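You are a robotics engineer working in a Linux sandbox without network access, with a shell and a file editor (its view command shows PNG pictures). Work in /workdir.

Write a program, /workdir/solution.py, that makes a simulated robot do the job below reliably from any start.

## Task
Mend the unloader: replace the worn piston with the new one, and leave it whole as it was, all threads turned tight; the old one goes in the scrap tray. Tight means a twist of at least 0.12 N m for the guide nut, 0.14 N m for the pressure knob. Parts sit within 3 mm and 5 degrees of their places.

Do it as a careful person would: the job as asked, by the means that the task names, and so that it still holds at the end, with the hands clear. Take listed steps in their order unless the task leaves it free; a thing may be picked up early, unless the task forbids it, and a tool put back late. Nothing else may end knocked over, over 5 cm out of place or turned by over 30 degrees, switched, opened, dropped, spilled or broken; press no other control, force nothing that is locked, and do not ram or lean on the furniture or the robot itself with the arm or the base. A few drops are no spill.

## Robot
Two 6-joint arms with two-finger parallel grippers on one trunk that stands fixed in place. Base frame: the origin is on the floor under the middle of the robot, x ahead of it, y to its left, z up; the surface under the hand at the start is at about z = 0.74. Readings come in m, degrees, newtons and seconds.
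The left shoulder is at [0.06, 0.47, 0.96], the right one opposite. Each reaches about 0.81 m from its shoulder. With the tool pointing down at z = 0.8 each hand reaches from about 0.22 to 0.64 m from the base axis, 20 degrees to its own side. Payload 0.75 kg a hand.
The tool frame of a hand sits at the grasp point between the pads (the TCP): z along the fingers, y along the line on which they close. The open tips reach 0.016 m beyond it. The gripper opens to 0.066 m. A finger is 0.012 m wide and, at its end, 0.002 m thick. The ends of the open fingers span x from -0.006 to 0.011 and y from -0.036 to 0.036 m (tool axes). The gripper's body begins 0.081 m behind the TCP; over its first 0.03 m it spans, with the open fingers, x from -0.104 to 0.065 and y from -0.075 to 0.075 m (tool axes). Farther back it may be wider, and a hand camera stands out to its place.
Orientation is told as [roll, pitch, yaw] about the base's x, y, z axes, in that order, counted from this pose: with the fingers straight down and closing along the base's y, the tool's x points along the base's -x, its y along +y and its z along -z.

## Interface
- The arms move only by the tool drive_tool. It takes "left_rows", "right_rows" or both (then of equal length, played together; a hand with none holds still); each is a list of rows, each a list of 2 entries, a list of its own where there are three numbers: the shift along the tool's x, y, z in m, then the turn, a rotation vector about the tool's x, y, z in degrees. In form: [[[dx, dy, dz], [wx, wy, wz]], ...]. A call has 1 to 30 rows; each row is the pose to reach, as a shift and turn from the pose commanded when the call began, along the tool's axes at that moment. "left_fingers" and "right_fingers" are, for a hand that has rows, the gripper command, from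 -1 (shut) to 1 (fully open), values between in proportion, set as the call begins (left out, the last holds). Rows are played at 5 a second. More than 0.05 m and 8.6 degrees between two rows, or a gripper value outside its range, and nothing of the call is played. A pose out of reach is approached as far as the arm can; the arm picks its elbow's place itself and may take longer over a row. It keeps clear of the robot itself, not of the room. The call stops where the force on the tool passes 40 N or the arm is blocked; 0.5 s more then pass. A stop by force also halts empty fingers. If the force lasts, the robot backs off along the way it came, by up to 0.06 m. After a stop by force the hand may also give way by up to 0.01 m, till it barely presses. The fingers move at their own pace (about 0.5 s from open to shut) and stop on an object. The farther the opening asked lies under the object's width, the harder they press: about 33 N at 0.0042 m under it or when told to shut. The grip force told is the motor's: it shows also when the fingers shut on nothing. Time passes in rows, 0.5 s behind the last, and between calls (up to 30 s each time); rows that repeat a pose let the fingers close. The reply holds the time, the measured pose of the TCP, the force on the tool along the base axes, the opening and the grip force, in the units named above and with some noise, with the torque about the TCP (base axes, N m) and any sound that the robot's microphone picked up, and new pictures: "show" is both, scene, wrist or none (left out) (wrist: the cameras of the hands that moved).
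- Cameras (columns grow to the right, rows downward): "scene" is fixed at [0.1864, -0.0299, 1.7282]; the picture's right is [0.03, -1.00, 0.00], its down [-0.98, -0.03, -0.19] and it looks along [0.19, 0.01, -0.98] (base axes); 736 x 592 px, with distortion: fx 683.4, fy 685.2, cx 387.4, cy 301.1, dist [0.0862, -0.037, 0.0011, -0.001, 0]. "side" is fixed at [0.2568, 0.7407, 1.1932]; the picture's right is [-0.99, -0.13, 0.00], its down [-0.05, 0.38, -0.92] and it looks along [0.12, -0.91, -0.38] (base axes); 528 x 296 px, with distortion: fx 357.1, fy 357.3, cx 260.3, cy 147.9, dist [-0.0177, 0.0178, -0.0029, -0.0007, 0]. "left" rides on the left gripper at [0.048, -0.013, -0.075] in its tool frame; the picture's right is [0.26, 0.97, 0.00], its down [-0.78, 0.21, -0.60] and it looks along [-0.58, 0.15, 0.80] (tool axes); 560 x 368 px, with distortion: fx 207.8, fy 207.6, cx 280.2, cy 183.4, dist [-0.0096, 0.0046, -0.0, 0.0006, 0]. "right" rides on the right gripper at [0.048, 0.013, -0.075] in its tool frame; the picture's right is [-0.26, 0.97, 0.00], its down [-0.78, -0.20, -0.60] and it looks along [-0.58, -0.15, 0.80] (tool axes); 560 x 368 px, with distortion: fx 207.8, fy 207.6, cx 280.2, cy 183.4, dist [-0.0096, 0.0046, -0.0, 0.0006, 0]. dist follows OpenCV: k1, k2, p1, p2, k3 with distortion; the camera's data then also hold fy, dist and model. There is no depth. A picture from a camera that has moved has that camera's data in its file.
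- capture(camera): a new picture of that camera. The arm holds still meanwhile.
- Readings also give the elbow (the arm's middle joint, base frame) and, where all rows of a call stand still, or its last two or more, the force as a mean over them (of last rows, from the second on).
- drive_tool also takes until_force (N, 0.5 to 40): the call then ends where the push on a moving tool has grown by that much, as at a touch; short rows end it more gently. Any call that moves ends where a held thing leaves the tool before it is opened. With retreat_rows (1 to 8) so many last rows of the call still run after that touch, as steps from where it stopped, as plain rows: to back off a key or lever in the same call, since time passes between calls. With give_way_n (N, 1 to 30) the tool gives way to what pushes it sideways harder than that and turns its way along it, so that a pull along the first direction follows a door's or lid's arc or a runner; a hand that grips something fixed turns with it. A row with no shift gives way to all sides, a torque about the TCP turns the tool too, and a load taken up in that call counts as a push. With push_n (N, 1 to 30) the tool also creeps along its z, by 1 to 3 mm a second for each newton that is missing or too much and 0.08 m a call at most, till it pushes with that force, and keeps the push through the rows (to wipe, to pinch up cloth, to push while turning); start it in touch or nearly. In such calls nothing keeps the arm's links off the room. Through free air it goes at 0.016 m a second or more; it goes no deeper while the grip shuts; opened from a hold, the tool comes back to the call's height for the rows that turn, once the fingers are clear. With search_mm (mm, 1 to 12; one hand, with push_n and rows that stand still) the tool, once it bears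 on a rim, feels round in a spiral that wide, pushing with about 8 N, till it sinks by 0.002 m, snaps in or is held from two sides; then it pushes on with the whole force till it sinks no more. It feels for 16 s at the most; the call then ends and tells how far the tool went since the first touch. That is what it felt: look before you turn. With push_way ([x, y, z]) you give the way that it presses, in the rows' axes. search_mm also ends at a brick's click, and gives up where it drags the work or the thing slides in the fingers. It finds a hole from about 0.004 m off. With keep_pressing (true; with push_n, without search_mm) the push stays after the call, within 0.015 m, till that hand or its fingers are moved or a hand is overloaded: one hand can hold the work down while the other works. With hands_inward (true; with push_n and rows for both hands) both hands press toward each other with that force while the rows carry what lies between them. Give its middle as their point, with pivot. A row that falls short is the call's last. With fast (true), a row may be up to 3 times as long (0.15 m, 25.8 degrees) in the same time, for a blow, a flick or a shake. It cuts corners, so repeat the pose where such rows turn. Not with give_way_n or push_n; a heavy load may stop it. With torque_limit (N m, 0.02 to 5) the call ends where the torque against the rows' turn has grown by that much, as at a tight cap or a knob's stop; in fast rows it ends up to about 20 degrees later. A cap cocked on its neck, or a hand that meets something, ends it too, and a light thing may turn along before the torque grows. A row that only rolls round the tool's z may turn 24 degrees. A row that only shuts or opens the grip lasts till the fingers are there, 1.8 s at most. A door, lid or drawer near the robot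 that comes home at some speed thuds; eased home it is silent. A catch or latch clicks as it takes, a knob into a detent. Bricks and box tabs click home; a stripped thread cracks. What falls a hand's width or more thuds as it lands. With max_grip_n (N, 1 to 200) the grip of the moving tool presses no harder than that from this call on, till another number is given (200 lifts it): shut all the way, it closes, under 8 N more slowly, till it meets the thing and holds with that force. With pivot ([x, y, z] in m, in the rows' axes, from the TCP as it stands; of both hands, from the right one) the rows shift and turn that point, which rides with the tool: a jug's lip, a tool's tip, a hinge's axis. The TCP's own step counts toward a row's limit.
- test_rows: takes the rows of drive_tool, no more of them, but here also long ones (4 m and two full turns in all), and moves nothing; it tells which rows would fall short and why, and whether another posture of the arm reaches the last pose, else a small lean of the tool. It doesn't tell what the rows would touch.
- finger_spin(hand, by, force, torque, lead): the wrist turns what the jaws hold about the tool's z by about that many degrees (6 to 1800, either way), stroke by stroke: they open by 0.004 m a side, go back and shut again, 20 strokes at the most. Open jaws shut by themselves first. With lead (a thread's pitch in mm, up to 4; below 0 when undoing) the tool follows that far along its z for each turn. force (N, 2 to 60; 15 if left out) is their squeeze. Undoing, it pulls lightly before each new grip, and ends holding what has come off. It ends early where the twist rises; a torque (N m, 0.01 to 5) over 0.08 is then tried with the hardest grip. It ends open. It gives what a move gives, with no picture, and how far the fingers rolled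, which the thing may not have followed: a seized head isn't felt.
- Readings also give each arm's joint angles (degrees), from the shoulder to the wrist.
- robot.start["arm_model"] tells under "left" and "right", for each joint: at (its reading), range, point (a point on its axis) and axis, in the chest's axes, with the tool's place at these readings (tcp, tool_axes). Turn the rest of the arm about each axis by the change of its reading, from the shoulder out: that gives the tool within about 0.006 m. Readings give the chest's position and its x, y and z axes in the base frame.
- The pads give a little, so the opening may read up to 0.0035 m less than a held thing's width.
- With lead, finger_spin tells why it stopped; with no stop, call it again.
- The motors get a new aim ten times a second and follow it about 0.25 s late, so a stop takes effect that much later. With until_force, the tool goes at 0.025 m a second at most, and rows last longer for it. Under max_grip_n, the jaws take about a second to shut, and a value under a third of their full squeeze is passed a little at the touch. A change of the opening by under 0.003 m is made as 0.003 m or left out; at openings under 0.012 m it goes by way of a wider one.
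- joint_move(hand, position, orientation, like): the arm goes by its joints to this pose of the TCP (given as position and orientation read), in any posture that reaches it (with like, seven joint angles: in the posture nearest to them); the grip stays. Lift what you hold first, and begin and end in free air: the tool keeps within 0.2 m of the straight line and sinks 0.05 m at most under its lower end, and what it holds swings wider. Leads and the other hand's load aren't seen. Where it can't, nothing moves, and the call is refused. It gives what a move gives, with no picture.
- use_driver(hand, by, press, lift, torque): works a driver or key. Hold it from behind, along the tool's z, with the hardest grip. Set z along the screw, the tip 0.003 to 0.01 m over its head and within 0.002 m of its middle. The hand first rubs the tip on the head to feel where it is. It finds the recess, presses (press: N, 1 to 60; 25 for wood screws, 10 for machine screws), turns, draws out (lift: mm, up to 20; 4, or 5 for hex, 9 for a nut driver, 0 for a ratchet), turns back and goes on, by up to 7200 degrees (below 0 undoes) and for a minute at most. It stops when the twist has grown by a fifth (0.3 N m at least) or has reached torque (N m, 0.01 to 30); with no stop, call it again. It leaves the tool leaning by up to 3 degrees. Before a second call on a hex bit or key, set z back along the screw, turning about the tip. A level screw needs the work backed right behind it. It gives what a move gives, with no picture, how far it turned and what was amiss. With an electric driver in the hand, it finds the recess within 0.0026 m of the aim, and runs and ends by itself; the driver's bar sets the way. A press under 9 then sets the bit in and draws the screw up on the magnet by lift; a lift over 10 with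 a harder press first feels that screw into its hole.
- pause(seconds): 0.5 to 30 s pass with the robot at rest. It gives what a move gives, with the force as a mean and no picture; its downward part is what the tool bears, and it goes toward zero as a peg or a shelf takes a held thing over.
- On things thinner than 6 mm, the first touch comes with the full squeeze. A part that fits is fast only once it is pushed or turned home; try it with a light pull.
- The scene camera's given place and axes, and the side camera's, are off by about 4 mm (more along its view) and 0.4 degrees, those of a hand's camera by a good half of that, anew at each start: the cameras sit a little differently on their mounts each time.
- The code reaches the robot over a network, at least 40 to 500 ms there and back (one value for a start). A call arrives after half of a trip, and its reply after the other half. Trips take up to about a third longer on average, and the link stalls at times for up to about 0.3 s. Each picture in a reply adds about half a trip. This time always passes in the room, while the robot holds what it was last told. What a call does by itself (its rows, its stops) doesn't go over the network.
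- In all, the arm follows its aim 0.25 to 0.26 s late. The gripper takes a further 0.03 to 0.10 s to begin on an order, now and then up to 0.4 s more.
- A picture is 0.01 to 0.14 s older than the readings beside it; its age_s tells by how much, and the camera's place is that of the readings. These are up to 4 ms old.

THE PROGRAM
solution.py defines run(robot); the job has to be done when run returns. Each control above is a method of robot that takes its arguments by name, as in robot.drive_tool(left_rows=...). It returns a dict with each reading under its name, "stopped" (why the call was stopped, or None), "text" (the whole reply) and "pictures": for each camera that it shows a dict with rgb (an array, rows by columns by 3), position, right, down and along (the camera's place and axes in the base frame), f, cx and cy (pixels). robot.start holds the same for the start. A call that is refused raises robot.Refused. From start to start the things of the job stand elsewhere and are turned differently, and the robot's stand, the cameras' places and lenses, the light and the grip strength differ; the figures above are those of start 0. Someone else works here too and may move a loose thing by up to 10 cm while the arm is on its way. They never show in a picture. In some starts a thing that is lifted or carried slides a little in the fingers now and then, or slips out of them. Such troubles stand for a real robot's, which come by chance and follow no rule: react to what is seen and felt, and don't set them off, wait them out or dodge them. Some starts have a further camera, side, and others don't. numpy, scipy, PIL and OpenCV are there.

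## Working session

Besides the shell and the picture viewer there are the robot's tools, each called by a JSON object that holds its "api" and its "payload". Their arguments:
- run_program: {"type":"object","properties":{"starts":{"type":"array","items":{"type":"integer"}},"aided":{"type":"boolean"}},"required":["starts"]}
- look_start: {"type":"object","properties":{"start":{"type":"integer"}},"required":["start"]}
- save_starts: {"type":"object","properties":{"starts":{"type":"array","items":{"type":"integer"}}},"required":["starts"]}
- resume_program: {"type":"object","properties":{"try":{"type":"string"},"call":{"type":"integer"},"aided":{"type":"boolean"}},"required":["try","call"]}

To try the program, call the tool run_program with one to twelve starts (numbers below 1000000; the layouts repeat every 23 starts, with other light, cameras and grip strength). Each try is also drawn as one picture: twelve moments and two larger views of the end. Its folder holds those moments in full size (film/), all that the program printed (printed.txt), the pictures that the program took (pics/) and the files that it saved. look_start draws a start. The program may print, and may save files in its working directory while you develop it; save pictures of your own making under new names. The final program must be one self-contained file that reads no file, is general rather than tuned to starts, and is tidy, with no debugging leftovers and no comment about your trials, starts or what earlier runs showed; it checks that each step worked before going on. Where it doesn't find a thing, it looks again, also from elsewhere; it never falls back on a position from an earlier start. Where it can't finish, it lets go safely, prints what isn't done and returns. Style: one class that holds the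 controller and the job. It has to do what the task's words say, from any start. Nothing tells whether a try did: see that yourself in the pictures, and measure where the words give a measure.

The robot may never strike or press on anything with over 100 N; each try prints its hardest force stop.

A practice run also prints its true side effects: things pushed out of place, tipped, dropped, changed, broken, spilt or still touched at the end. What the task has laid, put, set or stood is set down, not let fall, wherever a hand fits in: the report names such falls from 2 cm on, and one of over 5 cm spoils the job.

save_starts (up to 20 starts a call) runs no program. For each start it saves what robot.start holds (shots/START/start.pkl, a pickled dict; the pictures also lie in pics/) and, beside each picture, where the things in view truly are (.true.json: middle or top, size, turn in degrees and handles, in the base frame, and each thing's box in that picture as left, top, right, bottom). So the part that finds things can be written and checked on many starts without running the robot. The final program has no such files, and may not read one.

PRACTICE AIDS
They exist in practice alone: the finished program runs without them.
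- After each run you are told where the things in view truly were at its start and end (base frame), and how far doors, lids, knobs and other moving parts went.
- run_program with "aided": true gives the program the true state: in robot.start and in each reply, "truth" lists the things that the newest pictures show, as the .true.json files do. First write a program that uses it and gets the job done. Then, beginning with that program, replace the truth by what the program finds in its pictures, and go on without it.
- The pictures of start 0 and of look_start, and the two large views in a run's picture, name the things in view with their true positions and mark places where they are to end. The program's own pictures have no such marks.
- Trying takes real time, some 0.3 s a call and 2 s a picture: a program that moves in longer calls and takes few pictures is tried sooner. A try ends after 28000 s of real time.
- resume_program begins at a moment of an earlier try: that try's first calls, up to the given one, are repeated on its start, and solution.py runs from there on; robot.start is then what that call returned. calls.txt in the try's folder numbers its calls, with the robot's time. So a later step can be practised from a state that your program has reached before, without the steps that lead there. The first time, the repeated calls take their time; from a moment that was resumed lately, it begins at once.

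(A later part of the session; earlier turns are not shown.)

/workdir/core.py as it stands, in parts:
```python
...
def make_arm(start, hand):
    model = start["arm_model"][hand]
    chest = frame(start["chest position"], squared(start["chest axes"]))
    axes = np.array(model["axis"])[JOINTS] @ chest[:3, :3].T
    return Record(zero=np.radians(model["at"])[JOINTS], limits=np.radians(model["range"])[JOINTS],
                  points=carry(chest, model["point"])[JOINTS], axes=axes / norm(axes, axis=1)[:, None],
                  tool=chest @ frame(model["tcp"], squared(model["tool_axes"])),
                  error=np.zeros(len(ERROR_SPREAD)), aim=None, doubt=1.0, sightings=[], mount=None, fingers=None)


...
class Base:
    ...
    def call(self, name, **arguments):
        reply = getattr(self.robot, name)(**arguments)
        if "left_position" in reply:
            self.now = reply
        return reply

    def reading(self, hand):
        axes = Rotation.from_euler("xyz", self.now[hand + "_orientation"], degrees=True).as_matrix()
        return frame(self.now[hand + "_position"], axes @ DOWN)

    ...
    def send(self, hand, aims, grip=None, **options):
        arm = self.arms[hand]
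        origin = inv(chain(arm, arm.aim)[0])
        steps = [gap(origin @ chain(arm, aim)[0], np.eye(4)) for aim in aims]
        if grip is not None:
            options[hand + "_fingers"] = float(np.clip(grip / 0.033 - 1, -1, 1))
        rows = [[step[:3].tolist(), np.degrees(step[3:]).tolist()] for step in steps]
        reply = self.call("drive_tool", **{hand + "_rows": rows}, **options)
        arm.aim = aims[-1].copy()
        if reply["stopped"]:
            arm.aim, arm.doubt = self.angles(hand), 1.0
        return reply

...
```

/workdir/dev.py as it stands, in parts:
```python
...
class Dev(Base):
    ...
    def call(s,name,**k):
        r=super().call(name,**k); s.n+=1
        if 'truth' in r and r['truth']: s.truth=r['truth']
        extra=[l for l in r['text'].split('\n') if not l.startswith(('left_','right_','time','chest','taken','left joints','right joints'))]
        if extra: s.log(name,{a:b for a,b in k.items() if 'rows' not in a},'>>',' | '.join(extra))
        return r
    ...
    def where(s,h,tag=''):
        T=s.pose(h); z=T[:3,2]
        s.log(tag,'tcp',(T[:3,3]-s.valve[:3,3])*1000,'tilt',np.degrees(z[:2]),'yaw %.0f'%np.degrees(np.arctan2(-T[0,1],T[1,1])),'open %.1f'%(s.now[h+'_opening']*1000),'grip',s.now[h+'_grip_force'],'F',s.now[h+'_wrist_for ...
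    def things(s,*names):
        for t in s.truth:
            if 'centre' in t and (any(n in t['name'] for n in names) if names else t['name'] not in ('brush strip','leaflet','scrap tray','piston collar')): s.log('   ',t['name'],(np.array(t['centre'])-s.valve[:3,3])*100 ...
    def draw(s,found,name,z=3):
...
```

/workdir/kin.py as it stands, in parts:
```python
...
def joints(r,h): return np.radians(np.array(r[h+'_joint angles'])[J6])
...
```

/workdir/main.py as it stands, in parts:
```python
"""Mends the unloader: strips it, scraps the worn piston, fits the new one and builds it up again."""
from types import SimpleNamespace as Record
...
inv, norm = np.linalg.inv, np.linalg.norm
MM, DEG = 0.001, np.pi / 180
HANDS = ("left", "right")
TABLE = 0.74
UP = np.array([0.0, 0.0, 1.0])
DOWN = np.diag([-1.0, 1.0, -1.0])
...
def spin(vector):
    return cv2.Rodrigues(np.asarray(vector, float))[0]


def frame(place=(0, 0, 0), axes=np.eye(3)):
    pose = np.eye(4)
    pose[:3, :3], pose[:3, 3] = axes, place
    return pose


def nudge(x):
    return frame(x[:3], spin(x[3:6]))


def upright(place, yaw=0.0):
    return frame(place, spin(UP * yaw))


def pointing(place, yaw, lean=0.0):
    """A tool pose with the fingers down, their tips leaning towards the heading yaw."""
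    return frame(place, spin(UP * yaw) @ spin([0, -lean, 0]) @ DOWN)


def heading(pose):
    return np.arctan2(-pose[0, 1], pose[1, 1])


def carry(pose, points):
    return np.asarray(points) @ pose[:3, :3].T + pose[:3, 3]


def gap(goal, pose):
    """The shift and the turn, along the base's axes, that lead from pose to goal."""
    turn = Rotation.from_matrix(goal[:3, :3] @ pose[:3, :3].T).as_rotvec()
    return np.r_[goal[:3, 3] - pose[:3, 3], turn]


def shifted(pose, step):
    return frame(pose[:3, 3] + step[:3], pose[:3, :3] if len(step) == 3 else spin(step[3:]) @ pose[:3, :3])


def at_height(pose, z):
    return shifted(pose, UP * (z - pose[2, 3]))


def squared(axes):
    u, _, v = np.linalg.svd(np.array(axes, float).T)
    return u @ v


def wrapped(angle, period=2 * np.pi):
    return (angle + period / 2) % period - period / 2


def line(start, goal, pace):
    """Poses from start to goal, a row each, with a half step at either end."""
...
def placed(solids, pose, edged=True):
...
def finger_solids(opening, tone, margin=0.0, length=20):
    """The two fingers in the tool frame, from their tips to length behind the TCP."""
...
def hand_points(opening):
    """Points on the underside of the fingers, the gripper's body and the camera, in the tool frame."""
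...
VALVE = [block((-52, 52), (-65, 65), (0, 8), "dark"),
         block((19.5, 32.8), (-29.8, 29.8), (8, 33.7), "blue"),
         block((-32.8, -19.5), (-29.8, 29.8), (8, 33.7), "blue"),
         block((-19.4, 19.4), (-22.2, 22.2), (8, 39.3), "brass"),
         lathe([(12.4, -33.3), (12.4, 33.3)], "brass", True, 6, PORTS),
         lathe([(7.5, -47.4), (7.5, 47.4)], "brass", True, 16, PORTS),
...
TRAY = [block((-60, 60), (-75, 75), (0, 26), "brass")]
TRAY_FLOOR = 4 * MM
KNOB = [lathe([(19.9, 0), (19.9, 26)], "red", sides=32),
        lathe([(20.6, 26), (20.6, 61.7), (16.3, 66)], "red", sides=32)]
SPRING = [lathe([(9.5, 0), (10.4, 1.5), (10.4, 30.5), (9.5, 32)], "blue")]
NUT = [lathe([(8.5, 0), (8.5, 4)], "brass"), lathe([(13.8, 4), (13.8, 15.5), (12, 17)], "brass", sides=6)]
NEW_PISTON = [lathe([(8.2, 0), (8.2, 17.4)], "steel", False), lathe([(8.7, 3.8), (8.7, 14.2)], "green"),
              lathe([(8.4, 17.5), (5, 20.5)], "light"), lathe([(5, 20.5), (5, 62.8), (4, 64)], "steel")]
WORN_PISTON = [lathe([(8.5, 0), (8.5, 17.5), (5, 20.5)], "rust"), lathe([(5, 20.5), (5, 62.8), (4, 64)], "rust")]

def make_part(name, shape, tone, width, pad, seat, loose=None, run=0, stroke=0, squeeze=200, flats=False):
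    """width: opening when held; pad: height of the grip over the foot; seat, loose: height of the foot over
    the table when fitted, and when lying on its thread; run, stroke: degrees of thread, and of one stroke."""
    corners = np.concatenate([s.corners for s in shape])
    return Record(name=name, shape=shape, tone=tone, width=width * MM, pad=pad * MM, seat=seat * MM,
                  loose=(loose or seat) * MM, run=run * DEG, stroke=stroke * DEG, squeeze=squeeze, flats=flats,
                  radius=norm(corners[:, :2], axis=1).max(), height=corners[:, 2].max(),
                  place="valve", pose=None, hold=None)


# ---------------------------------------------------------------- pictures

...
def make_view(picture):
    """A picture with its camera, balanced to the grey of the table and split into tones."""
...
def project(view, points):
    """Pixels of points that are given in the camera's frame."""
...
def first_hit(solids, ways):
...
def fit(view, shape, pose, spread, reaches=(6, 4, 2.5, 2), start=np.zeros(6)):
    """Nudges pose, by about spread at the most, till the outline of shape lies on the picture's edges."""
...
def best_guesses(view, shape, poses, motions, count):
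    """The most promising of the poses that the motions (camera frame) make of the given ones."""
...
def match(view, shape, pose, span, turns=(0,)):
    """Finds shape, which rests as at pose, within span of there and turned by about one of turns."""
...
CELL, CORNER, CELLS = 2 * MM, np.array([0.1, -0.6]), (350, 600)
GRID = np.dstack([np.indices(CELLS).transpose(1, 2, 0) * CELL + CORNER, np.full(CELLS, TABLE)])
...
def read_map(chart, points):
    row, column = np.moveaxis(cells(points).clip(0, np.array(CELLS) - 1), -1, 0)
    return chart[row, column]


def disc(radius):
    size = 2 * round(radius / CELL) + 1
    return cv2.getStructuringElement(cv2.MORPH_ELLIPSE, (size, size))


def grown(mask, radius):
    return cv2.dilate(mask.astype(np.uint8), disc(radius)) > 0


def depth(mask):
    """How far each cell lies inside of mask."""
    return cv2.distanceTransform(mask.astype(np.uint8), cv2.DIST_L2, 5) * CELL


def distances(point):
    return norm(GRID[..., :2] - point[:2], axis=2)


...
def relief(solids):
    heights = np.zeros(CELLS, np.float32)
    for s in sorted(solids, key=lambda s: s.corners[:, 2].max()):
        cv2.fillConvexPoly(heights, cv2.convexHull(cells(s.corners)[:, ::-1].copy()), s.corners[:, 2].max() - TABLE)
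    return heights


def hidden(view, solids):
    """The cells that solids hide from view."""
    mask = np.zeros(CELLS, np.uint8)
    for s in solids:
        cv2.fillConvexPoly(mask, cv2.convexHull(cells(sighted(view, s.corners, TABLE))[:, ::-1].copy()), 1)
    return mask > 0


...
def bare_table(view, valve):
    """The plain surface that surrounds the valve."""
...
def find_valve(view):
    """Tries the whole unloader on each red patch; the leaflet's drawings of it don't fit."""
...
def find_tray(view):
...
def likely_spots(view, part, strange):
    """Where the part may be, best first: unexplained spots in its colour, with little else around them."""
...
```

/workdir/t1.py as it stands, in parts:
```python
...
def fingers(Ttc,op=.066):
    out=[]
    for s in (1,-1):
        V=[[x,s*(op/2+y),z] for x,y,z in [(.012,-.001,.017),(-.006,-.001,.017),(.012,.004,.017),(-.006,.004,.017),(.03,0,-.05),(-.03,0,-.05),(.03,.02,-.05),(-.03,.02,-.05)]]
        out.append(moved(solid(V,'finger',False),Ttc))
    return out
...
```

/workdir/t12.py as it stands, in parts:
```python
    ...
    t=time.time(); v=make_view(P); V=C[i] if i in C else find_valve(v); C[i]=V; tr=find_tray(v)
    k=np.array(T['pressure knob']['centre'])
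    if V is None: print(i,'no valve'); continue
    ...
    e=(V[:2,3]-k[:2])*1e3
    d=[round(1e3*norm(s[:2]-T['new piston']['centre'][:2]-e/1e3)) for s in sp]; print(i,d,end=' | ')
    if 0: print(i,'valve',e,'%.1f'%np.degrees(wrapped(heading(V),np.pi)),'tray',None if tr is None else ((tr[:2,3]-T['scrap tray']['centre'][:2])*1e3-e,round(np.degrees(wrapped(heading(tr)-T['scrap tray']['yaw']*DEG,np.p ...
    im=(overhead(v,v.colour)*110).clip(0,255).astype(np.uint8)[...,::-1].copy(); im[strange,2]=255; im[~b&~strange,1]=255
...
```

```bash
cd /workdir && cat >> main.py <<'E'


# ---------------------------------------------------------------- an arm and its errors

JOINTS = [0, 1, 3, 4, 5, 6]
# Spread of the errors: six joint zeros, the camera's mount, the arm's base, and the sag of three joints.
ERROR_SPREAD = np.r_[[0.8 * DEG] * 3, [2.5 * DEG] * 3, [2.5 * MM] * 3, [0.25 * DEG] * 3,
                     [10 * MM] * 2, 3 * MM, [0.3 * DEG] * 2, 1 * DEG, [0.4 * DEG] * 3]


def make_arm(start, hand):
    model = start["arm_model"][hand]
    chest = frame(start["chest position"], squared(start["chest axes"]))
    axes = np.array(model["axis"])[JOINTS] @ chest[:3, :3].T
    return Record(zero=np.radians(model["at"])[JOINTS], limits=np.radians(model["range"])[JOINTS],
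                  points=carry(chest, model["point"])[JOINTS], axes=axes / norm(axes, axis=1)[:, None],
                  tool=chest @ frame(model["tcp"], squared(model["tool_axes"])), error=np.zeros(len(ERROR_SPREAD)),
                  aim=None, doubt=1.0, mount=None, fingers=None, sightings=[])


def chain(arm, angles):
    """The tool's pose as the motors tell it, and its Jacobian."""
    pose, points, axes = np.eye(4), [], []
    for point, axis, turn in zip(arm.points, arm.axes, angles - arm.zero):
        points.append(carry(pose, point))
        axes.append(pose[:3, :3] @ axis)
        rotation = spin(axis * turn)
        pose = pose @ frame(point - rotation @ point, rotation)
    pose = pose @ arm.tool
    axes = np.array(axes)
    return pose, np.r_[np.cross(axes, pose[:3, 3] - points).T, axes.T]


def true_chain(arm, angles, error=None):
    """The same with the arm's errors taken in."""
    error = arm.error if error is None else error
    lever = chain(arm, angles)[1][2]
    bent = angles + error[:6]
    bent[[1, 2, 4]] += error[18:21] * lever[[1, 2, 4]] / [0.55, 0.3, 0.2]
    pose, slope = chain(arm, bent)
    base = frame(arm.points[1]) @ nudge(error[12:18]) @ frame(-arm.points[1])
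    return base @ pose, slope


def solve(arm, goal, angles, kinematics=true_chain):
    """The joint angles near the given ones that reach goal, and whether they do. The elbow stays bent."""
    low, high = arm.limits[:, 0] + np.array([3, 3, 12, 3, 3, 3]) * DEG, arm.limits[:, 1] - 3 * DEG
    for _ in range(30):
        pose, slope = kinematics(arm, angles)
        miss = gap(goal, pose)
        if np.abs(miss).max() < 2e-6:
            break
        step = np.linalg.solve(slope.T @ slope + 1e-6 * np.eye(6), slope.T @ miss)
        angles = np.clip(angles + step / max(1, np.abs(step).max() / 0.3), low, high)
    return angles, np.abs(miss).max() < 1e-4


def reaches(arm, goal):
    """Whether the arm gets there without being stretched out or having its wrist in line."""
    angles, reached = solve(arm, goal, arm.zero)
    return reached and angles[2] > 28 * DEG and angles[4] > 20 * DEG


def bearing(arm, point):
    way = point[:2] - arm.points[1][:2]
    return np.arctan2(way[1], way[0])


def friction_band(arm, angles):
    """How far each joint's aim may lie below and above the joint before it follows."""
    lever = abs(chain(arm, angles)[1][2, 1])
    return np.array([[-0.15, -0.15 - 1.7 * lever, -0.35, -0.2, -0.2, -0.2],
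                     [0.15, 0.1 + 0.9 * lever, 0.35, 0.2, 0.2, 0.2]]) * DEG


def camera_pose(arm, angles, error=None):
    error = arm.error if error is None else error
    return true_chain(arm, angles, error)[0] @ nudge(error[6:12]) @ arm.mount


def whitener(found, shift, turn):
    return inv(np.linalg.cholesky(inv(found.information) + np.diag(np.square([shift] * 3 + [turn] * 3))))


def recalibrate(arm, valve):
    """Fits the arm's errors to what its camera has seen of the fingers and of the valve."""
    def misses(error):
        out = [error / ERROR_SPREAD, arm.fingers[1] @ (error[6:12] - arm.fingers[0])]
        for angles, seen, weight in arm.sightings:
            miss = weight @ gap(inv(seen) @ inv(camera_pose(arm, angles, error)) @ valve, np.eye(4))
            out.append(miss / (1 + miss @ miss / 30) ** 0.25)
        return np.concatenate(out)

    for _ in range(4):
        miss = misses(arm.error)
        slope = np.stack([(misses(arm.error + 1e-3 * e) - miss) / 1e-3 for e in np.diag(ERROR_SPREAD)], 1)
        arm.error = arm.error - ERROR_SPREAD * np.linalg.lstsq(slope, miss, rcond=None)[0]


# ---------------------------------------------------------------- the job

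PAD = 8 * MM            # the pads grip this far beyond the TCP
SPARE = 17 * MM         # the fingers open this much wider than a part
HOVER = TABLE + 0.142   # the TCP is this high when a part clears the valve
WRIST = 165 * DEG       # a stroke runs between minus and plus this wrist angle
TIGHT = 0.31            # twist to be read on a thread: twice what is asked, as the reading includes friction
LEANS = np.array([0, 10, 20, 30]) * DEG
# Views of the valve for calibration: turn from the arm's bearing, distance back, height, lean.
VANTAGES = [(0, 60, 180, 0), (45, 50, 160, 5), (-45, 50, 160, 5), (0, 80, 125, 10), (0, 0, 150, 0),
            (70, 60, 150, 10), (-70, 60, 150, 10), (0, 60, 140, 20), (20, 20, 145, 0)]
PROBES = [np.zeros(3)] + [spin(UP * turn * DEG) @ [radius * MM, 0, 0]
                          for radius, first in ((2, 0), (3.6, 30)) for turn in first + np.r_[0, 180, 60, 240, 120, 300]]


def grasp_pose(part, foot, yaw, lean):
    return pointing(foot + UP * part.pad, yaw, lean) @ frame(-UP * PAD)


def room(pose, points, heights):
    """The least height of points, which ride on pose, over what is under them."""
    points = carry(pose, points)
    return (points[:, 2] - TABLE - read_map(heights, points)).min()


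class Mender:
    """The controller and the job. A LookupError is a trouble to recover from, a RuntimeError ends the job."""

    def __init__(self, robot):
        self.robot, self.now = robot, robot.start
        self.knob = make_part("pressure knob", KNOB, "red", width=39.5, pad=15, seat=52, loose=58, run=1450)
        self.spring = make_part("spring", SPRING, "blue", width=20, pad=18, seat=79, squeeze=15)
        self.nut = make_part("guide nut", NUT, "brass", width=23.3, pad=15, seat=62, loose=65, run=1080, flats=True)
        self.worn = make_part("worn piston", WORN_PISTON, "rust", width=8.7, pad=50, seat=40)
        self.new = make_part("new piston", NEW_PISTON, "light", width=8.7, pad=50, seat=40)
        self.new.place = "lost"
        self.parts = [self.knob, self.spring, self.nut, self.worn, self.new]
        self.arms = {hand: make_arm(robot.start, hand) for hand in HANDS}
        self.hand = self.worker = self.held = self.valve = self.tray = None
        self.scene = self.bare = self.strange = None
        self.ground = np.zeros(CELLS, np.float32)

    # ------------------------------------------------------------ the steps

    def mend(self):
        steps = [("find the things", self.prepare)]
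        for part in (self.knob, self.spring, self.nut):
            steps.append((f"take off the {part.name}", lambda part=part: self.take_off(part)))
        steps.append(("scrap the worn piston", lambda: self.bring(self.worn, "tray")))
        for part in (self.new, self.nut, self.spring, self.knob):
            steps.append((f"fit the {part.name}", lambda part=part: self.fit_part(part)))
        steps.append(("check the result", self.inspect))
        try:
            while steps:
                steps[0][1]()
                steps.pop(0)
            print("The unloader is mended.")
        except (RuntimeError, LookupError, self.robot.Refused) as reason:
            print(f"Stopped: {reason}. Not done: {', '.join(name for name, _ in steps)}.")
            self.let_go()

    def prepare(self):
        for self.hand in HANDS:
            self.arm.aim = self.angles()
            self.find_fingers(make_view(self.robot.start["pictures"][self.hand]))
        for self.hand in HANDS:
            self.park()
        self.survey()
        self.worker = min(HANDS, key=lambda hand: norm(self.arms[hand].points[1] - self.valve[:3, 3]))
        self.search(self.new)

    def take_off(self, part):
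        if part.run:
            self.unscrew(part, part.run + 100 * DEG)
        self.bring(part, "table")

    def fit_part(self, part):
        for _ in range(3):
            self.bring(part, "valve")
            if not part.run:
                return
            turned, tight = self.screw_on(part)
            if tight and turned > 0.7 * part.run:
                return
            print(f"The {part.name} did not run down its thread; it comes off again.")
            self.unscrew(part, min(turned, part.run) + 200 * DEG)
            self.bring(part, "table")
        raise RuntimeError(f"the {part.name} does not take its thread")

    def inspect(self):
        self.survey()

    def let_go(self):
        """Sets down what is held and takes the hand away."""
        try:
            if self.held:
                self.bring(self.held, "table")
            self.set_fingers(0.066)
            self.park()
        except (RuntimeError, LookupError, self.robot.Refused) as reason:
            print(f"The hand is not clear: {reason}.")

    # ------------------------------------------------------------ threads

    def unscrew(self, part, angle):
        self.approach_thread(part)
        while angle > 0:
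            self.regrip(part, WRIST)
            turned = -self.roll(-WRIST - self.angles()[5])
            self.follow_thread(part, -turned)
            angle -= max(turned, 60 * DEG)
        self.unwind(part)

    def screw_on(self, part):
        """Runs the part down its thread. Returns how far it turned, and whether it ended tight."""
        self.approach_thread(part)
        total, tight = 0.0, False
        for _ in range(int(part.run / (1.7 * WRIST)) + 4):
            self.regrip(part, -WRIST)
            turned = self.roll(WRIST - self.angles()[5], torque_limit=0.08)
            self.follow_thread(part, turned)
            total += turned
            tight = bool(self.now["stopped"]) and self.tighten(part)
            if tight:
                break
        self.unwind(part)
        return total, tight

    def tighten(self, part):
        if self.angles()[5] > WRIST - 45 * DEG:
            self.regrip(part, 0)
        self.set_fingers(0, 200)
        for _ in range(16):
            self.roll(2.5 * DEG)
            if self.twist() > TIGHT:
                self.send([self.arm.aim] * 3)
                if self.twist() > TIGHT - 0.04:
                    self.roll(self.angles()[5] - self.arm.aim[5])
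                    return True
        return False

    def twist(self):
        return self.now[self.hand + "_wrist_torque"][2]

    def approach_thread(self, part):
        self.use(self.worker)
        yaw = bearing(self.arm, self.valve[:3, 3])
        yaw += wrapped(heading(part.pose) - yaw, 60 * DEG) * part.flats
        self.travel(grasp_pose(part, part.pose[:3, 3], yaw, 0), part.width + SPARE)

    def follow_thread(self, part, turned):
        z = part.pose[2, 3] - TABLE - (part.loose - part.seat) * turned / part.run
        part.pose = upright(self.valve[:3, 3] + UP * np.clip(z, part.seat, part.loose), heading(self.pose()))

    def unwind(self, part, wrist=0.0):
        """Lets the part go and rolls the wrist to about that angle, from flat to flat."""
        self.set_fingers(part.width + SPARE)
        way = wrist - self.angles()[5]
        self.roll(np.trunc(way / (60 * DEG) + 0.08 * np.sign(way)) * 60 * DEG if part.flats else way)

    def regrip(self, part, wrist):
        self.unwind(part, wrist)
        for _ in range(5):
            self.settle(grasp_pose(part, part.pose[:3, 3], heading(self.pose()), 0), 0.9 * MM)
            self.set_fingers(0, 20)
            excess = self.opening() - part.width
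            if abs(excess) < 2.2 * MM:
                return
            self.set_fingers(part.width + SPARE)
            if 0 < excess < 4.8 * MM:
                self.roll(-np.sign(self.angles()[5]) * 20 * DEG)
            else:
                part.pose[2, 3] += np.sign(excess) * 3 * MM
        raise RuntimeError(f"the fingers get no proper grip on the {part.name}")

    # ------------------------------------------------------------ carrying

    def bring(self, part, place):
        """Takes the part to the valve, the tray or a free spot on the table, whatever befalls it on the way."""
        for _ in range(8):
            try:
                if part.place == "lost":
                    self.search(part)
                hand, lean, reached, foot = self.plan(part, "table" if self.held and place == "valve" else place)
                self.use(hand)
                if not self.held:
                    self.pick(part, lean)
                self.put(part, reached, foot)
                if reached == place:
                    return
            except LookupError as trouble:
                print(f"{str(trouble).capitalize()}; looking again.")
                self.survey()
        raise RuntimeError(f"the {part.name} did not get to the {place}")

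    def plan(self, part, place):
        """The hand, its lean, and the place and spot that it takes the part to: the table, if on the way."""
        hands = [self.hand] if self.held else sorted(HANDS, key=lambda hand: hand != self.worker)
        taker = self.worker
        if place == "tray":
            taker = min(HANDS, key=lambda hand: norm(self.arms[hand].points[1] - self.tray[:3, 3]))
        for target in dict.fromkeys((place, "table")):
            for hand in hands:
                if hand != self.worker and "valve" in (target, part.place):
                    continue
                for lean in [part.lean] if self.held else LEANS[:3 if target == "valve" else 4]:
                    if not self.held and self.stance(hand, part, part.pose[:3, 3], lean, part.flats) is None:
                        continue
                    for foot in self.spots(part, target, hand, lean, taker):
                        if self.stance(hand, part, foot, lean) is not None:
                            return hand, lean, target, foot
        raise RuntimeError(f"no hand can take the {part.name} to the {place}")

    def spots(self, part, place, hand, lean, taker):
        """Spots for the part's foot, best first. On the table the hand taker has to reach them, too."""
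        if place == "valve":
            return [self.valve[:3, 3] + UP * part.loose]
        if place == "tray":
            within = np.abs(carry(inv(self.tray), GRID)[..., :2])
            score, allowed = -norm(within, axis=2), (within < [0.038, 0.053]).all(2)
        else:
            clear = depth(self.bare & (relief(self.things(part)) == 0)) - part.radius
            away = distances(self.valve[:3, 3])
            score = np.minimum(clear, 0.05) - 0.15 * away
            allowed = (clear > 0.015) & (away > 0.095) & (away < 0.26) & (GRID[..., 0] > 0.24)
            allowed &= self.within_reach(taker, LEANS[1])
        score = np.where(allowed & self.within_reach(hand, lean), score, -np.inf)
        found = []
        while len(found) < 8 and score.max() > -np.inf:
            found.append(GRID.reshape(-1, 3)[score.argmax()] + UP * TRAY_FLOOR * (place == "tray"))
            score[distances(found[-1]) < 0.02] = -np.inf
        return found

    def within_reach(self, hand, lean):
        arm = self.arms[hand]
        yaw = bearing(arm, self.valve[:3, 3])
        way = spin(UP * yaw)[:, 0]
        farthest = next((radius for radius in np.arange(0.72, 0.4, -0.01)
                         if reaches(arm, at_height(pointing(arm.points[1] + way * radius, yaw, lean), HOVER))), 0)
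        return distances(arm.points[1]) < farthest - 3 * MM

    def stance(self, hand, part, foot, lean, on_flats=False):
        """A pose from which the hand can hold the part over foot, clear of all else; or None."""
        arm = self.arms[hand]
        heights, points = self.heights(part), hand_points(part.width + SPARE)
        ahead = bearing(arm, foot)
        turns = np.array([0, 20, -20, 40, -40, 60, -60, 80, -80]) * DEG
        if on_flats:
            turns = wrapped(heading(part.pose) - ahead, 60 * DEG) + np.array([0, 60, -60]) * DEG
        for margin in (10 * MM, 2 * MM):
            for turn in turns:
                pose = grasp_pose(part, foot, ahead + turn, lean)
                beside = points[:, 2] < 0.01
                if (room(pose, points[beside], heights) > margin and room(pose, points[~beside], heights) > 0
                        and reaches(arm, pose) and reaches(arm, at_height(pose, HOVER))):
                    return pose
        return None

    def pick(self, part, lean):
        for _ in range(4):
            grasp = self.stance(self.hand, part, part.pose[:3, 3], lean, part.flats)
            if grasp is None:
                raise LookupError(f"the {part.name} is not where the hand can get it")
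            if part.place == "valve" or norm(gap(grasp, self.pose())[:2]) < 8 * MM and part.seen:
                break
            self.travel(at_height(grasp, part.pose[2, 3] + part.height + 0.03), part.width + SPARE)
            self.locate(part)
        part.seen = False
        self.travel(grasp, part.width + SPARE)
        self.settle(grasp, 0.8 * MM)
        self.set_fingers(0, part.squeeze)
        if abs(self.opening() - part.width) > 3.5 * MM:
            self.set_fingers(part.width + SPARE)
            if part.place != "valve":
                part.place = "lost"
            raise LookupError(f"the fingers did not shut on the {part.name}")
        tool, fitted = self.pose(), part.place == "valve"
        part.hold, part.lean = inv(tool) @ upright(part.pose[:3, 3], heading(tool)), lean
        part.hold[1, 3] = 0
        if fitted and part.run:
            self.move(shifted(tool, UP * 8 * MM), free=False)
            if self.pose()[2, 3] < tool[2, 3] + 3 * MM:
                self.move(tool, free=False)
                self.set_fingers(part.width + SPARE)
                self.unscrew(part, 200 * DEG)
                return self.pick(part, lean)
        self.held, part.place = part, "hand"
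        if not fitted:
            self.check_hold([1.5 * MM, 0.7 * MM, 0.3 * MM, 1e-5, 1e-5, 1e-5])
        rise = self.stack_top() + 8 * MM - part.pose[2, 3] if fitted else 0.03
        self.move(shifted(tool, UP * rise), 0.012, free=not fitted)

    def put(self, part, place, foot):
        grasp = self.stance(self.hand, part, foot, part.lean)
        if grasp is None:
            raise LookupError(f"there is no room for the {part.name}")
        tool = upright(foot, heading(grasp)) @ inv(part.hold)
        over = self.stack_top() + 12 * MM - foot[2] if place == "valve" else 0.045
        self.travel(shifted(tool, UP * over))
        self.check_hold([1 * MM, 0.5 * MM, 4 * MM, 0.5 * DEG, 2 * DEG, 1e-5])
        tool = upright(foot, heading(grasp)) @ inv(part.hold)
        if place == "valve":
            self.insert(part, tool, self.stack_top() - foot[2])
        else:
            if place == "tray":
                self.check_tray(foot)
            self.move(shifted(tool, UP * 10 * MM), 0.015)
            if self.sink(tool) > 12 * MM:
                raise LookupError(f"something is in the way of the {part.name}")
            foot = np.r_[(self.pose() @ part.hold)[:2, 3], foot[2]]
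        part.pose, part.place, self.held = upright(foot, heading(self.pose())), place, None
        self.set_fingers(part.width + SPARE)

    def insert(self, part, tool, height):
        """Lowers the part into its place from height over tool. Where it meets a rim, it tries beside it."""
        for probe in PROBES:
            self.settle(shifted(tool, probe + UP * (height + 6 * MM)), 0.6 * MM)
            height = self.sink(shifted(tool, probe))
            if height < 5 * MM:
                return
            self.move(shifted(tool, probe + UP * (height + 6 * MM)))
        raise LookupError(f"the {part.name} does not go into its place")

    def sink(self, tool):
        """Goes down to tool and a little farther, or till the part bears on something. Returns the height left."""
        height = self.pose()[2, 3] - tool[2, 3]
        for _ in range(12):
            before, aim = height, max(height - 11 * MM, -5 * MM)
            self.move(shifted(tool, UP * aim), 0.006, free=False)
            height = self.pose()[2, 3] - tool[2, 3]
            if height < 1.5 * MM or before - height < 0.3 * (before - aim):
                break
        return height

    def stack_top(self):
        shapes = placed(VALVE, self.valve) + self.fitted_parts()
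        return max(s.corners[:, 2].max() for s in shapes)

    # ------------------------------------------------------------ seeing

    def look(self, camera=None):
        view = make_view(self.robot.capture(camera=camera or self.hand)["pictures"][camera or self.hand])
        if camera is None:
            view.angles = solve(self.arm, view.pose @ inv(self.arm.mount), self.angles(), chain)[0]
            view.pose, view.tool = camera_pose(self.arm, view.angles), true_chain(self.arm, view.angles)[0]
            view.cover = placed(finger_solids(self.opening(), "finger", 1.2, 50), inv(view.pose) @ view.tool)
        return view

    def fitted_parts(self):
        return [s for part in self.parts if part.place == "valve"
                for s in placed(part.shape, part.pose, part is self.knob)]

    def things(self, without=None):
        """The solids of all known things that are not in the hand."""
        if self.valve is None:
            return []
        return placed(VALVE, self.valve) + placed(TRAY, self.tray) + [
            s for part in self.parts if part.place not in ("lost", "hand") and part is not without
            for s in placed(part.shape, part.pose)]

    def heights(self, without=None):
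        return cv2.dilate(np.maximum(self.ground, relief(self.things(without))), disc(4 * MM))

    def survey(self):
        """Takes the hand away and maps the table with the scene camera."""
        self.park()
        for _ in range(3):
            self.scene = self.look("scene")
            valve = find_valve(self.scene) if self.valve is None else self.valve
            tray = find_tray(self.scene)
            if valve is not None and tray is not None:
                break
        else:
            raise RuntimeError("the unloader or the tray is not to be seen")
        if self.valve is None:
            for part in self.parts:
                part.pose = valve @ frame(UP * part.seat)
        self.valve, self.tray = valve, tray
        self.bare = bare_table(self.scene, valve)
        self.strange = ~self.bare & ~grown(hidden(self.scene, self.things()), 5 * MM)
        self.ground = np.clip(1.5 * depth(self.strange), 0.04, 0.27).astype(np.float32) * self.strange

    def search(self, part):
        spots = likely_spots(self.scene, part, self.strange)
        spots.sort(key=lambda spot: sum(norm(spot - missed) < 0.015 for missed in part.missed))
        if not spots:
            raise LookupError(f"the {part.name} is not to be seen")
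        part.pose, part.place = upright(spots[0]), "table"
        covered = grown(hidden(self.scene, placed(part.shape, part.pose)), 8 * MM)
        self.ground *= ~covered

    def locate(self, part):
        """Finds the part with the hand's camera: from here, or else from farther back."""
        turns = np.array([0, 20, 40]) * DEG if part.flats else (0,)
        for span in (0.015, 0.03):
            view = self.look()
            view.cover += placed(self.things(part), inv(view.pose), False)
            found = match(view, part.shape, part.pose, span, turns)
            if found.share > 0.5 and found.count > 25:
                part.pose, part.seen = found.pose, True
                return
            if span < 0.03:
                self.travel(shifted(self.pose() @ frame((0.04, 0, 0)), UP * 0.02), 0.066)
        part.place = "lost"
        part.missed.append(part.pose[:3, 3])
        raise LookupError(f"the {part.name} is not where it was")

    def check_hold(self, spread):
        """Measures how the part sits in the fingers."""
        part, view = self.held, self.look()
        view.cover += placed(self.things(), inv(view.pose), False)
        found = fit(view, part.shape, view.tool @ part.hold, spread)
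        if found.share > 0.5 and found.count > 20:
            part.hold = inv(view.tool) @ found.pose
        return found

    def check_tray(self, foot):
        view = self.look()
        points = carry(inv(view.pose), GRID[distances(foot) < 0.018] + UP * TRAY_FLOOR)
        cover = view.cover + placed(self.held.shape, inv(view.pose) @ view.tool @ self.held.hold)
        pixels = project(view, points[first_hit(cover, points) < 0])
        yellow = map_coordinates(view.tones["brass"], pixels.T[::-1], order=1, mode="nearest") > 0.2
        if len(yellow) > 10 and yellow.mean() < 0.8:
            raise LookupError("the tray is not where it was")

    def find_fingers(self, view):
        """Learns from the open fingers how the camera sits on the hand."""
        self.arm.mount = view.pose = inv(self.reading()) @ view.pose
        shape, grid = finger_solids(self.opening(), "tip", 0, 14), np.arange(-8, 8.1, 0.5) * MM
        guesses = best_guesses(view, shape, [np.eye(4)], np.array([frame((a, b, 0)) for a in grid for b in grid]), 2)
        found = max((fit(view, shape, np.eye(4), ERROR_SPREAD[6:12], start=gap(guess, np.eye(4))) for guess in guesses),
                    key=lambda f: f.count)
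        self.arm.fingers = (-found.x, whitener(found, 0.3 * MM, 0.2 * DEG))
        recalibrate(self.arm, np.eye(4))

    def calibrate(self):
        """Views the valve from several sides, till the arm's model foretells where it shows."""
        for turn, back, height, lean in VANTAGES:
            self.travel(self.vantage(turn * DEG, back * MM, height * MM, lean * DEG), 0.066)
            miss = self.sight_valve()
            if len(self.arm.sightings) >= 5 and miss < 1.8 * MM:
                return
        if len(self.arm.sightings) < 4:
            raise RuntimeError(f"the {self.hand} camera does not make out the unloader")

    def vantage(self, turn, back, height, lean):
        """A pose that faces the valve; where that is too far, it leans out more and then stays back."""
        ahead = bearing(self.arm, self.valve[:3, 3])
        way, across = spin(UP * ahead)[:, :2].T
        wanted = pointing(self.valve[:3, 3] + UP * height - spin(UP * turn) @ way * back, ahead + turn, lean)
        for step in range(40):
            extra = min(step * 5 * DEG, 30 * DEG - lean)
            pose = shifted(wanted, np.r_[-way * max(step - 6, 0) * 0.01, -across * extra])
            if reaches(self.arm, shifted(pose, way * 0.01)):
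                break
        return pose

    def sight_valve(self):
        """Adds a view of the valve to the arm's calibration. Returns by how much the model had missed it."""
        view, shape = self.look(), VALVE + placed(self.fitted_parts(), inv(self.valve))
        grid = np.linspace(-1, 1, 41) * (0.08 if self.arm.sightings else 0.2)
        pans = np.array([frame(axes=spin([a, b, 0])) for a in grid for b in grid])
        found = max((fit(view, shape, guess, [0.02] * 3 + [0.1] * 3)
                     for guess in best_guesses(view, shape, [self.valve], pans, 2)), key=lambda f: f.count)
        if found.count < 80 or found.share < 0.6:
            return np.inf
        self.arm.sightings.append((view.angles, inv(view.pose) @ found.pose, whitener(found, 0.3 * MM, 0.15 * DEG)))
        recalibrate(self.arm, self.valve)
        return norm(gap(found.pose, self.valve)[:3])

    # ------------------------------------------------------------ moving the hand that is in use

    @property
    def arm(self):
        return self.arms[self.hand]

    def use(self, hand):
        if hand != self.hand:
            self.park()
            self.hand = hand
        if not self.arm.sightings:
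            self.calibrate()

    def park(self):
        goal = pointing([0.28, np.sign(self.arm.points[1][1]) * 0.42, 1.05], 0)
        if norm(gap(goal, self.pose())[:3]) > 0.04:
            self.travel(goal)

    def opening(self):
        return self.now[self.hand + "_opening"]

    def reading(self):
        axes = Rotation.from_euler("xyz", self.now[self.hand + "_orientation"], degrees=True).as_matrix()
        return frame(self.now[self.hand + "_position"], axes @ DOWN)

    def angles(self):
        """The joint angles, made finer with the help of the pose that is read."""
        told = np.radians(self.now[self.hand + "_joint angles"])[JOINTS]
        pose, slope = chain(self.arm, told)
        weight = np.r_[[1 / (0.1 * MM)] * 3, [1 / (0.05 * DEG)] * 3]
        rows = np.r_[slope * weight[:, None], np.eye(6) / (0.06 * DEG)]
        return told + np.linalg.lstsq(rows, np.r_[gap(self.reading(), pose) * weight, np.zeros(6)], rcond=None)[0]

    def pose(self):
        return true_chain(self.arm, self.angles())[0]

    def travel(self, goal, opening=None):
        """Goes to goal over the top of whatever is in between."""
        start = self.pose()
        if norm(gap(goal, start)[:2]) < 0.012:
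            return self.move(goal, 0.02, opening=opening)
        points, heights = hand_points(max(opening or 0, self.opening())), self.heights()
        if self.held:
            points = np.concatenate([points] + [carry(self.held.hold, s.corners) for s in self.held.shape])
        path = [start] + line(start, goal, 0.01)
        along = np.array([norm(gap(pose, start)[:2]) for pose in path])
        least = np.array([pose[2, 3] + 0.012 - room(pose, points, np.maximum(heights, 0.064)) for pose in path])
        raised = []
        for pose in [start] + line(start, goal, 0.026):
            apart = np.abs(along - norm(gap(pose, start)[:2]))
            raised.append(at_height(pose, max(pose[2, 3], (least - (apart - 0.04).clip(0)).max())))
        if raised[0][2, 3] > start[2, 3] + 6 * MM:
            self.move(raised[0], 0.02)
        self.play(raised[1:], opening=opening)
        if raised[-1][2, 3] > goal[2, 3] + 3 * MM:
            if norm(gap(goal, self.pose())[:2]) > 3 * MM:
                self.move(raised[-1])
            self.move(goal, 0.02)

    def settle(self, goal, within):
        for _ in range(6):
            miss = gap(goal, self.pose())
            if norm(miss[:2]) < within and abs(miss[2]) < 1.6 * MM and norm(miss[3:]) < 0.7 * DEG:
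                return
            self.move(goal)

    def move(self, goal, pace=0.03, free=True, opening=None):
        self.play(line(self.pose(), goal, pace), free, opening)

    def play(self, poses, free=True, opening=None):
        """Leads the joints through poses, aiming ahead of each by its friction. In free air the miss that
        is left at the end corrects the record of where the motors aim."""
        if len(poses) > 27:
            self.play(poses[:27], free, opening)
            return self.play(poses[27:], free)
        arm, before = self.arm, self.angles()
        angles, slack, aims = before, arm.aim - before, []
        for pose in poses:
            target = solve(arm, pose, angles)[0]
            low, high = friction_band(arm, target)
            share = np.clip((target - angles) / (0.15 * DEG), -1, 1)
            slack = np.clip(slack, low, high)
            slack += np.abs(share) * (np.where(share > 0, high, low) - slack)
            angles = target
            aims.append(angles + slack)
        self.send(aims + [aims[-1]] * 2 + [angles], opening)
        if self.now["stopped"]:
            raise LookupError(f"the hand was stopped ({self.now['stopped']})")
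        arm.doubt += (np.abs(angles - before)[1:5].max() / (10 * DEG)) ** 2 + 0.05
        if free:
            gain = arm.doubt / (arm.doubt + 1)
            arm.aim += gain * (self.angles() - angles)
            arm.doubt *= 1 - gain

    def set_fingers(self, opening, squeeze=200):
        self.send([self.arm.aim], opening, max_grip_n=squeeze)

    def roll(self, angle, **options):
        """Turns the last joint alone. Returns how far it went."""
        count, before = int(np.ceil(abs(angle) / (23.9 * DEG))), self.angles()[5]
        if count:
            rows = [[[0, 0, 0], [0, 0, angle / DEG * (k + 1) / count]] for k in range(count)]
            self.drive(rows, self.arm.aim + np.eye(6)[5] * angle, **options)
        return self.angles()[5] - before

    def send(self, aims, opening=None, **options):
        origin = inv(chain(self.arm, self.arm.aim)[0])
        steps = [gap(origin @ chain(self.arm, aim)[0], np.eye(4)) for aim in aims]
        if opening is not None:
            options[self.hand + "_fingers"] = float(np.clip(opening / 0.033 - 1, -1, 1))
        self.drive([[step[:3].tolist(), np.degrees(step[3:]).tolist()] for step in steps], aims[-1], **options)

    def drive(self, rows, aim, **options):
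        self.now = self.robot.drive_tool(**{self.hand + "_rows": rows}, **options)
        self.arm.aim = aim.copy()
        if self.now["stopped"]:
            self.arm.aim, self.arm.doubt = self.angles(), 1.0
        if self.held and self.opening() < self.held.width / 2:
            part, self.held = self.held, None
            part.place = "lost"
            raise LookupError(f"the {part.name} slipped out of the fingers")


def run(robot):
    Mender(robot).mend()
E
python - <<'E'
s=open('/workdir/main.py').read()
s=s.replace('''def make_part(name, shape, tone, width, pad, seat, loose=None, run=0, stroke=0, squeeze=200, flats=False):''','''def make_part(name, shape, tone, width, pad, seat, loose=None, run=0, squeeze=200, flats=False):''')
s=s.replace("run, stroke: degrees of thread, and of one stroke.","run: degrees of thread.").replace(" stroke=stroke * DEG,","").replace('place="valve", pose=None, hold=None)','place="valve", pose=None, hold=None, lean=0.0, seen=False, missed=[])')
open('/workdir/main.py','w').write(s)
E
cat > trial.py <<'E'
"""dev wrapper: logs, truth, state saving"""
import sys, pickle, time, functools, traceback, os
import numpy as np, cv2
import main
from main import *
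np.set_printoptions(precision=1,suppress=True,linewidth=220)
class Proxy:
    def __init__(s,robot,dev): s.r=robot; s.d=dev; s.start=robot.start; s.Refused=robot.Refused
    def __getattr__(s,name):
        f=getattr(s.r,name)
        def g(**k):
            try: r=f(**k)
            finally: s.d.n+=1
            if r.get('truth'): s.d.truth=r['truth']
            extra=[l for l in r['text'].split('\n') if l.strip() and not l.startswith(('left_','right_','time','chest','taken','left joints','right joints'))]
            if extra: s.d.log('   >>',name,' | '.join(extra)[:230])
            return r
        return g
class Dev(Mender):
    def __init__(s,robot):
        s.f=open('dev.txt','w',buffering=1); s.n=0; s.t0=time.time(); s.truth=robot.start.get('truth') or []; s.level=0; s.nv=0
        super().__init__(Proxy(robot,s))
    def log(s,*a): print(f'[{s.n} {s.now["time"]:.0f}s]'+' '*s.level,*a,file=s.f)
    def rel(s,p): return (np.array(p)-(s.valve[:3,3] if s.valve is not None else 0))*1000
    def where(s):
        T=s.pose(); h=s.hand
        return 'tcp %s tilt %s yaw %.0f j6 %.0f el %.0f open %.1f/%.0fN Fz %.0f Mz %.2f'%(s.rel(T[:3,3]),np.degrees(T[:2,2]),np.degrees(heading(T)),s.now[h+'_joint angles'][6],s.now[h+'_joint angles'][3],s.opening()*1000,s.now[h+'_grip_force'],s.now[h+'_wrist_force'][2],s.twist())
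    def true(s,name):
        for t in s.truth:
            if 'centre' in t and name.split()[-1] in t['name'] and (name.split()[0] in t['name'] or 'piston' not in name) and 'collar' not in t['name']:
                return '%s yaw %s tilt %s z %s'%((np.array(t['centre'][:2])-s.v0)*1000,t['yaw'],t['tilt'],(np.array(t['foot_top_z'])-TABLE)*1000)
    def prepare(s):
        super().prepare()
    def survey(s):
        super().survey()
        if not hasattr(s,'v0'):
            k=[t for t in s.truth if t['name']=='pressure knob']; s.v0=np.array(k[0]['centre'][:2]) if k else s.valve[:2,3]
        s.log('survey valve',s.valve[:2,3]*1000,'%.1f'%np.degrees(heading(s.valve)),'tray',s.rel(s.tray[:3,3]),'true',s.true('scrap tray'),[(p.name,s.true(p.name)) for p in s.parts if s.true(p.name)])
    def look(s,camera=None):
        v=super().look(camera); s.nv+=1; s.last=v
        d={k:x for k,x in vars(v).items() if k not in('tones','colour')}
        pickle.dump(dict(view=d,valve=s.valve,tray=s.tray,hand=s.hand,opening=s.opening(),truth=s.truth,parts=[(p.name,p.place,p.pose,p.hold) for p in s.parts]),open(f'view_{s.n:03d}.pkl','wb'))
        return v
    def save(s,name):
        d={k:v for k,v in s.__dict__.items() if k not in('robot','f','now','t0','last')}
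        pickle.dump(d,open(f'state_{s.n:03d}_{name}.pkl','wb'))
    def load(s,path):
        s.__dict__.update(pickle.load(open(path,'rb'))); s.level=0
        fresh=Mender(s.robot)
        for p,q in zip(s.parts,fresh.parts):
            for k,x in vars(q).items():
                if k not in ('place','pose','hold','lean','seen','missed') or not hasattr(p,k): setattr(p,k,x)
        for k,x in vars(fresh).items(): s.__dict__.setdefault(k,x)
def show(x):
    if isinstance(x,Record):
        if hasattr(x,'name'): return x.name
        if hasattr(x,'share'): return 'fit n%d %.2f x%s'%(x.count,x.share,x.x*[1e3,1e3,1e3,57.3,57.3,57.3])
    if isinstance(x,np.ndarray): return str(x[:3,3]*1000) if x.shape==(4,4) else str(x*1000)
    if isinstance(x,(float,np.floating)): return '%.4f'%x
    if isinstance(x,tuple): return '('+' '.join(show(y) for y in x)+')'
    return str(x)[:40]
def traced(name,before=False,saving=False):
    f=getattr(Mender,name)
    def g(s,*a,**k):
        if saving and s.level<=saving-1: s.save(name+'_'+(a[0].name.replace(' ','') if a else ''))
        if before: s.log('>',name,*[show(x) for x in a],'real %.0f'%(time.time()-s.t0))
        s.level+=1; n0=s.n
        try: r=f(s,*a,**k)
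        except Exception as e: s.level-=1; s.log('!!',name,repr(e),s.where()); raise
        s.level-=1
        part=a[0] if a and isinstance(a[0],Record) and hasattr(a[0],'name') else s.held
        extra=''
        if name in('locate','check_hold','search'):
            pose=s.pose()@part.hold if s.held else part.pose
            extra='est %s yaw %.0f tilt %.1f true %s'%(s.rel(pose[:3,3]),np.degrees(heading(pose)),np.degrees(np.arccos(min(1,pose[2,2]))),s.true(part.name))
        s.log(name,'(%d)'%(s.n-n0),'' if r is None else '= '+show(r),extra or s.where())
        return r
    setattr(Dev,name,g)
for n in ('take_off','fit_part','bring'): traced(n,True,1)
for n in ('inspect',): traced(n,True,1)
for n in ('plan','pick','put','sink','locate','check_hold','search','sight_valve','regrip','tighten','screw_on','unscrew','check_tray','settle','travel'): 
    if hasattr(Mender,n): traced(n)
def run(robot):
    s=Dev(robot)
    try: s.mend()
    except Exception: s.log(traceback.format_exc()); raise
    s.log('end real %.0f'%(time.time()-s.t0))
E
cat > solution.py <<'E'
import sys; sys.path.insert(0,'/workdir')
from trial import run
E
python -c "import trial"
```

```text
(no output)
```

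{"api": "run_program", "payload": {"starts": [46], "aided": true}}

```text
start 46: the program ran to its end; ended at 619 s after 322 calls; force stops 0; side effects: none; picture: runs/018_start46/film.png
truly, at the start (base frame, m): new piston middle [0.332, -0.15, 0.772], turned -164.0 degrees; pressure knob middle [0.44, -0.07, 0.825], turned -90.0 degrees; scrap tray top [0.385, 0.146, 0.744], turned -81.0 degrees; scrap tray middle [0.385, 0.146, 0.753], turned -81.0 degrees; piston collar middle [0.38, -0.235, 0.747], turned -90.0 degrees
truly, at the end (base frame, m): new piston middle [0.44, -0.07, 0.812], turned -169.0 degrees; pressure knob middle [0.44, -0.07, 0.825], turned 110.0 degrees; worn piston middle [0.359, 0.104, 0.776], turned -74.0 degrees; scrap tray top [0.385, 0.146, 0.744], turned -81.0 degrees; brush strip middle [0.41, -0.412, 0.758], turned 0.0 degrees; brush strip middle [0.41, -0.462, 0.758], turned 0.0 degrees; brush strip middle [0.41, -0.512, 0.758], turned 0.0 degrees; brush strip middle [0.41, -0.562, 0.758], turned 0.0 degrees; piston collar middle [0.38, -0.235, 0.747], turned -90.0 degrees; scrap tray middle [0.385, 0.146, 0.753], turned -81.0 degrees
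The unloader is mended.
```

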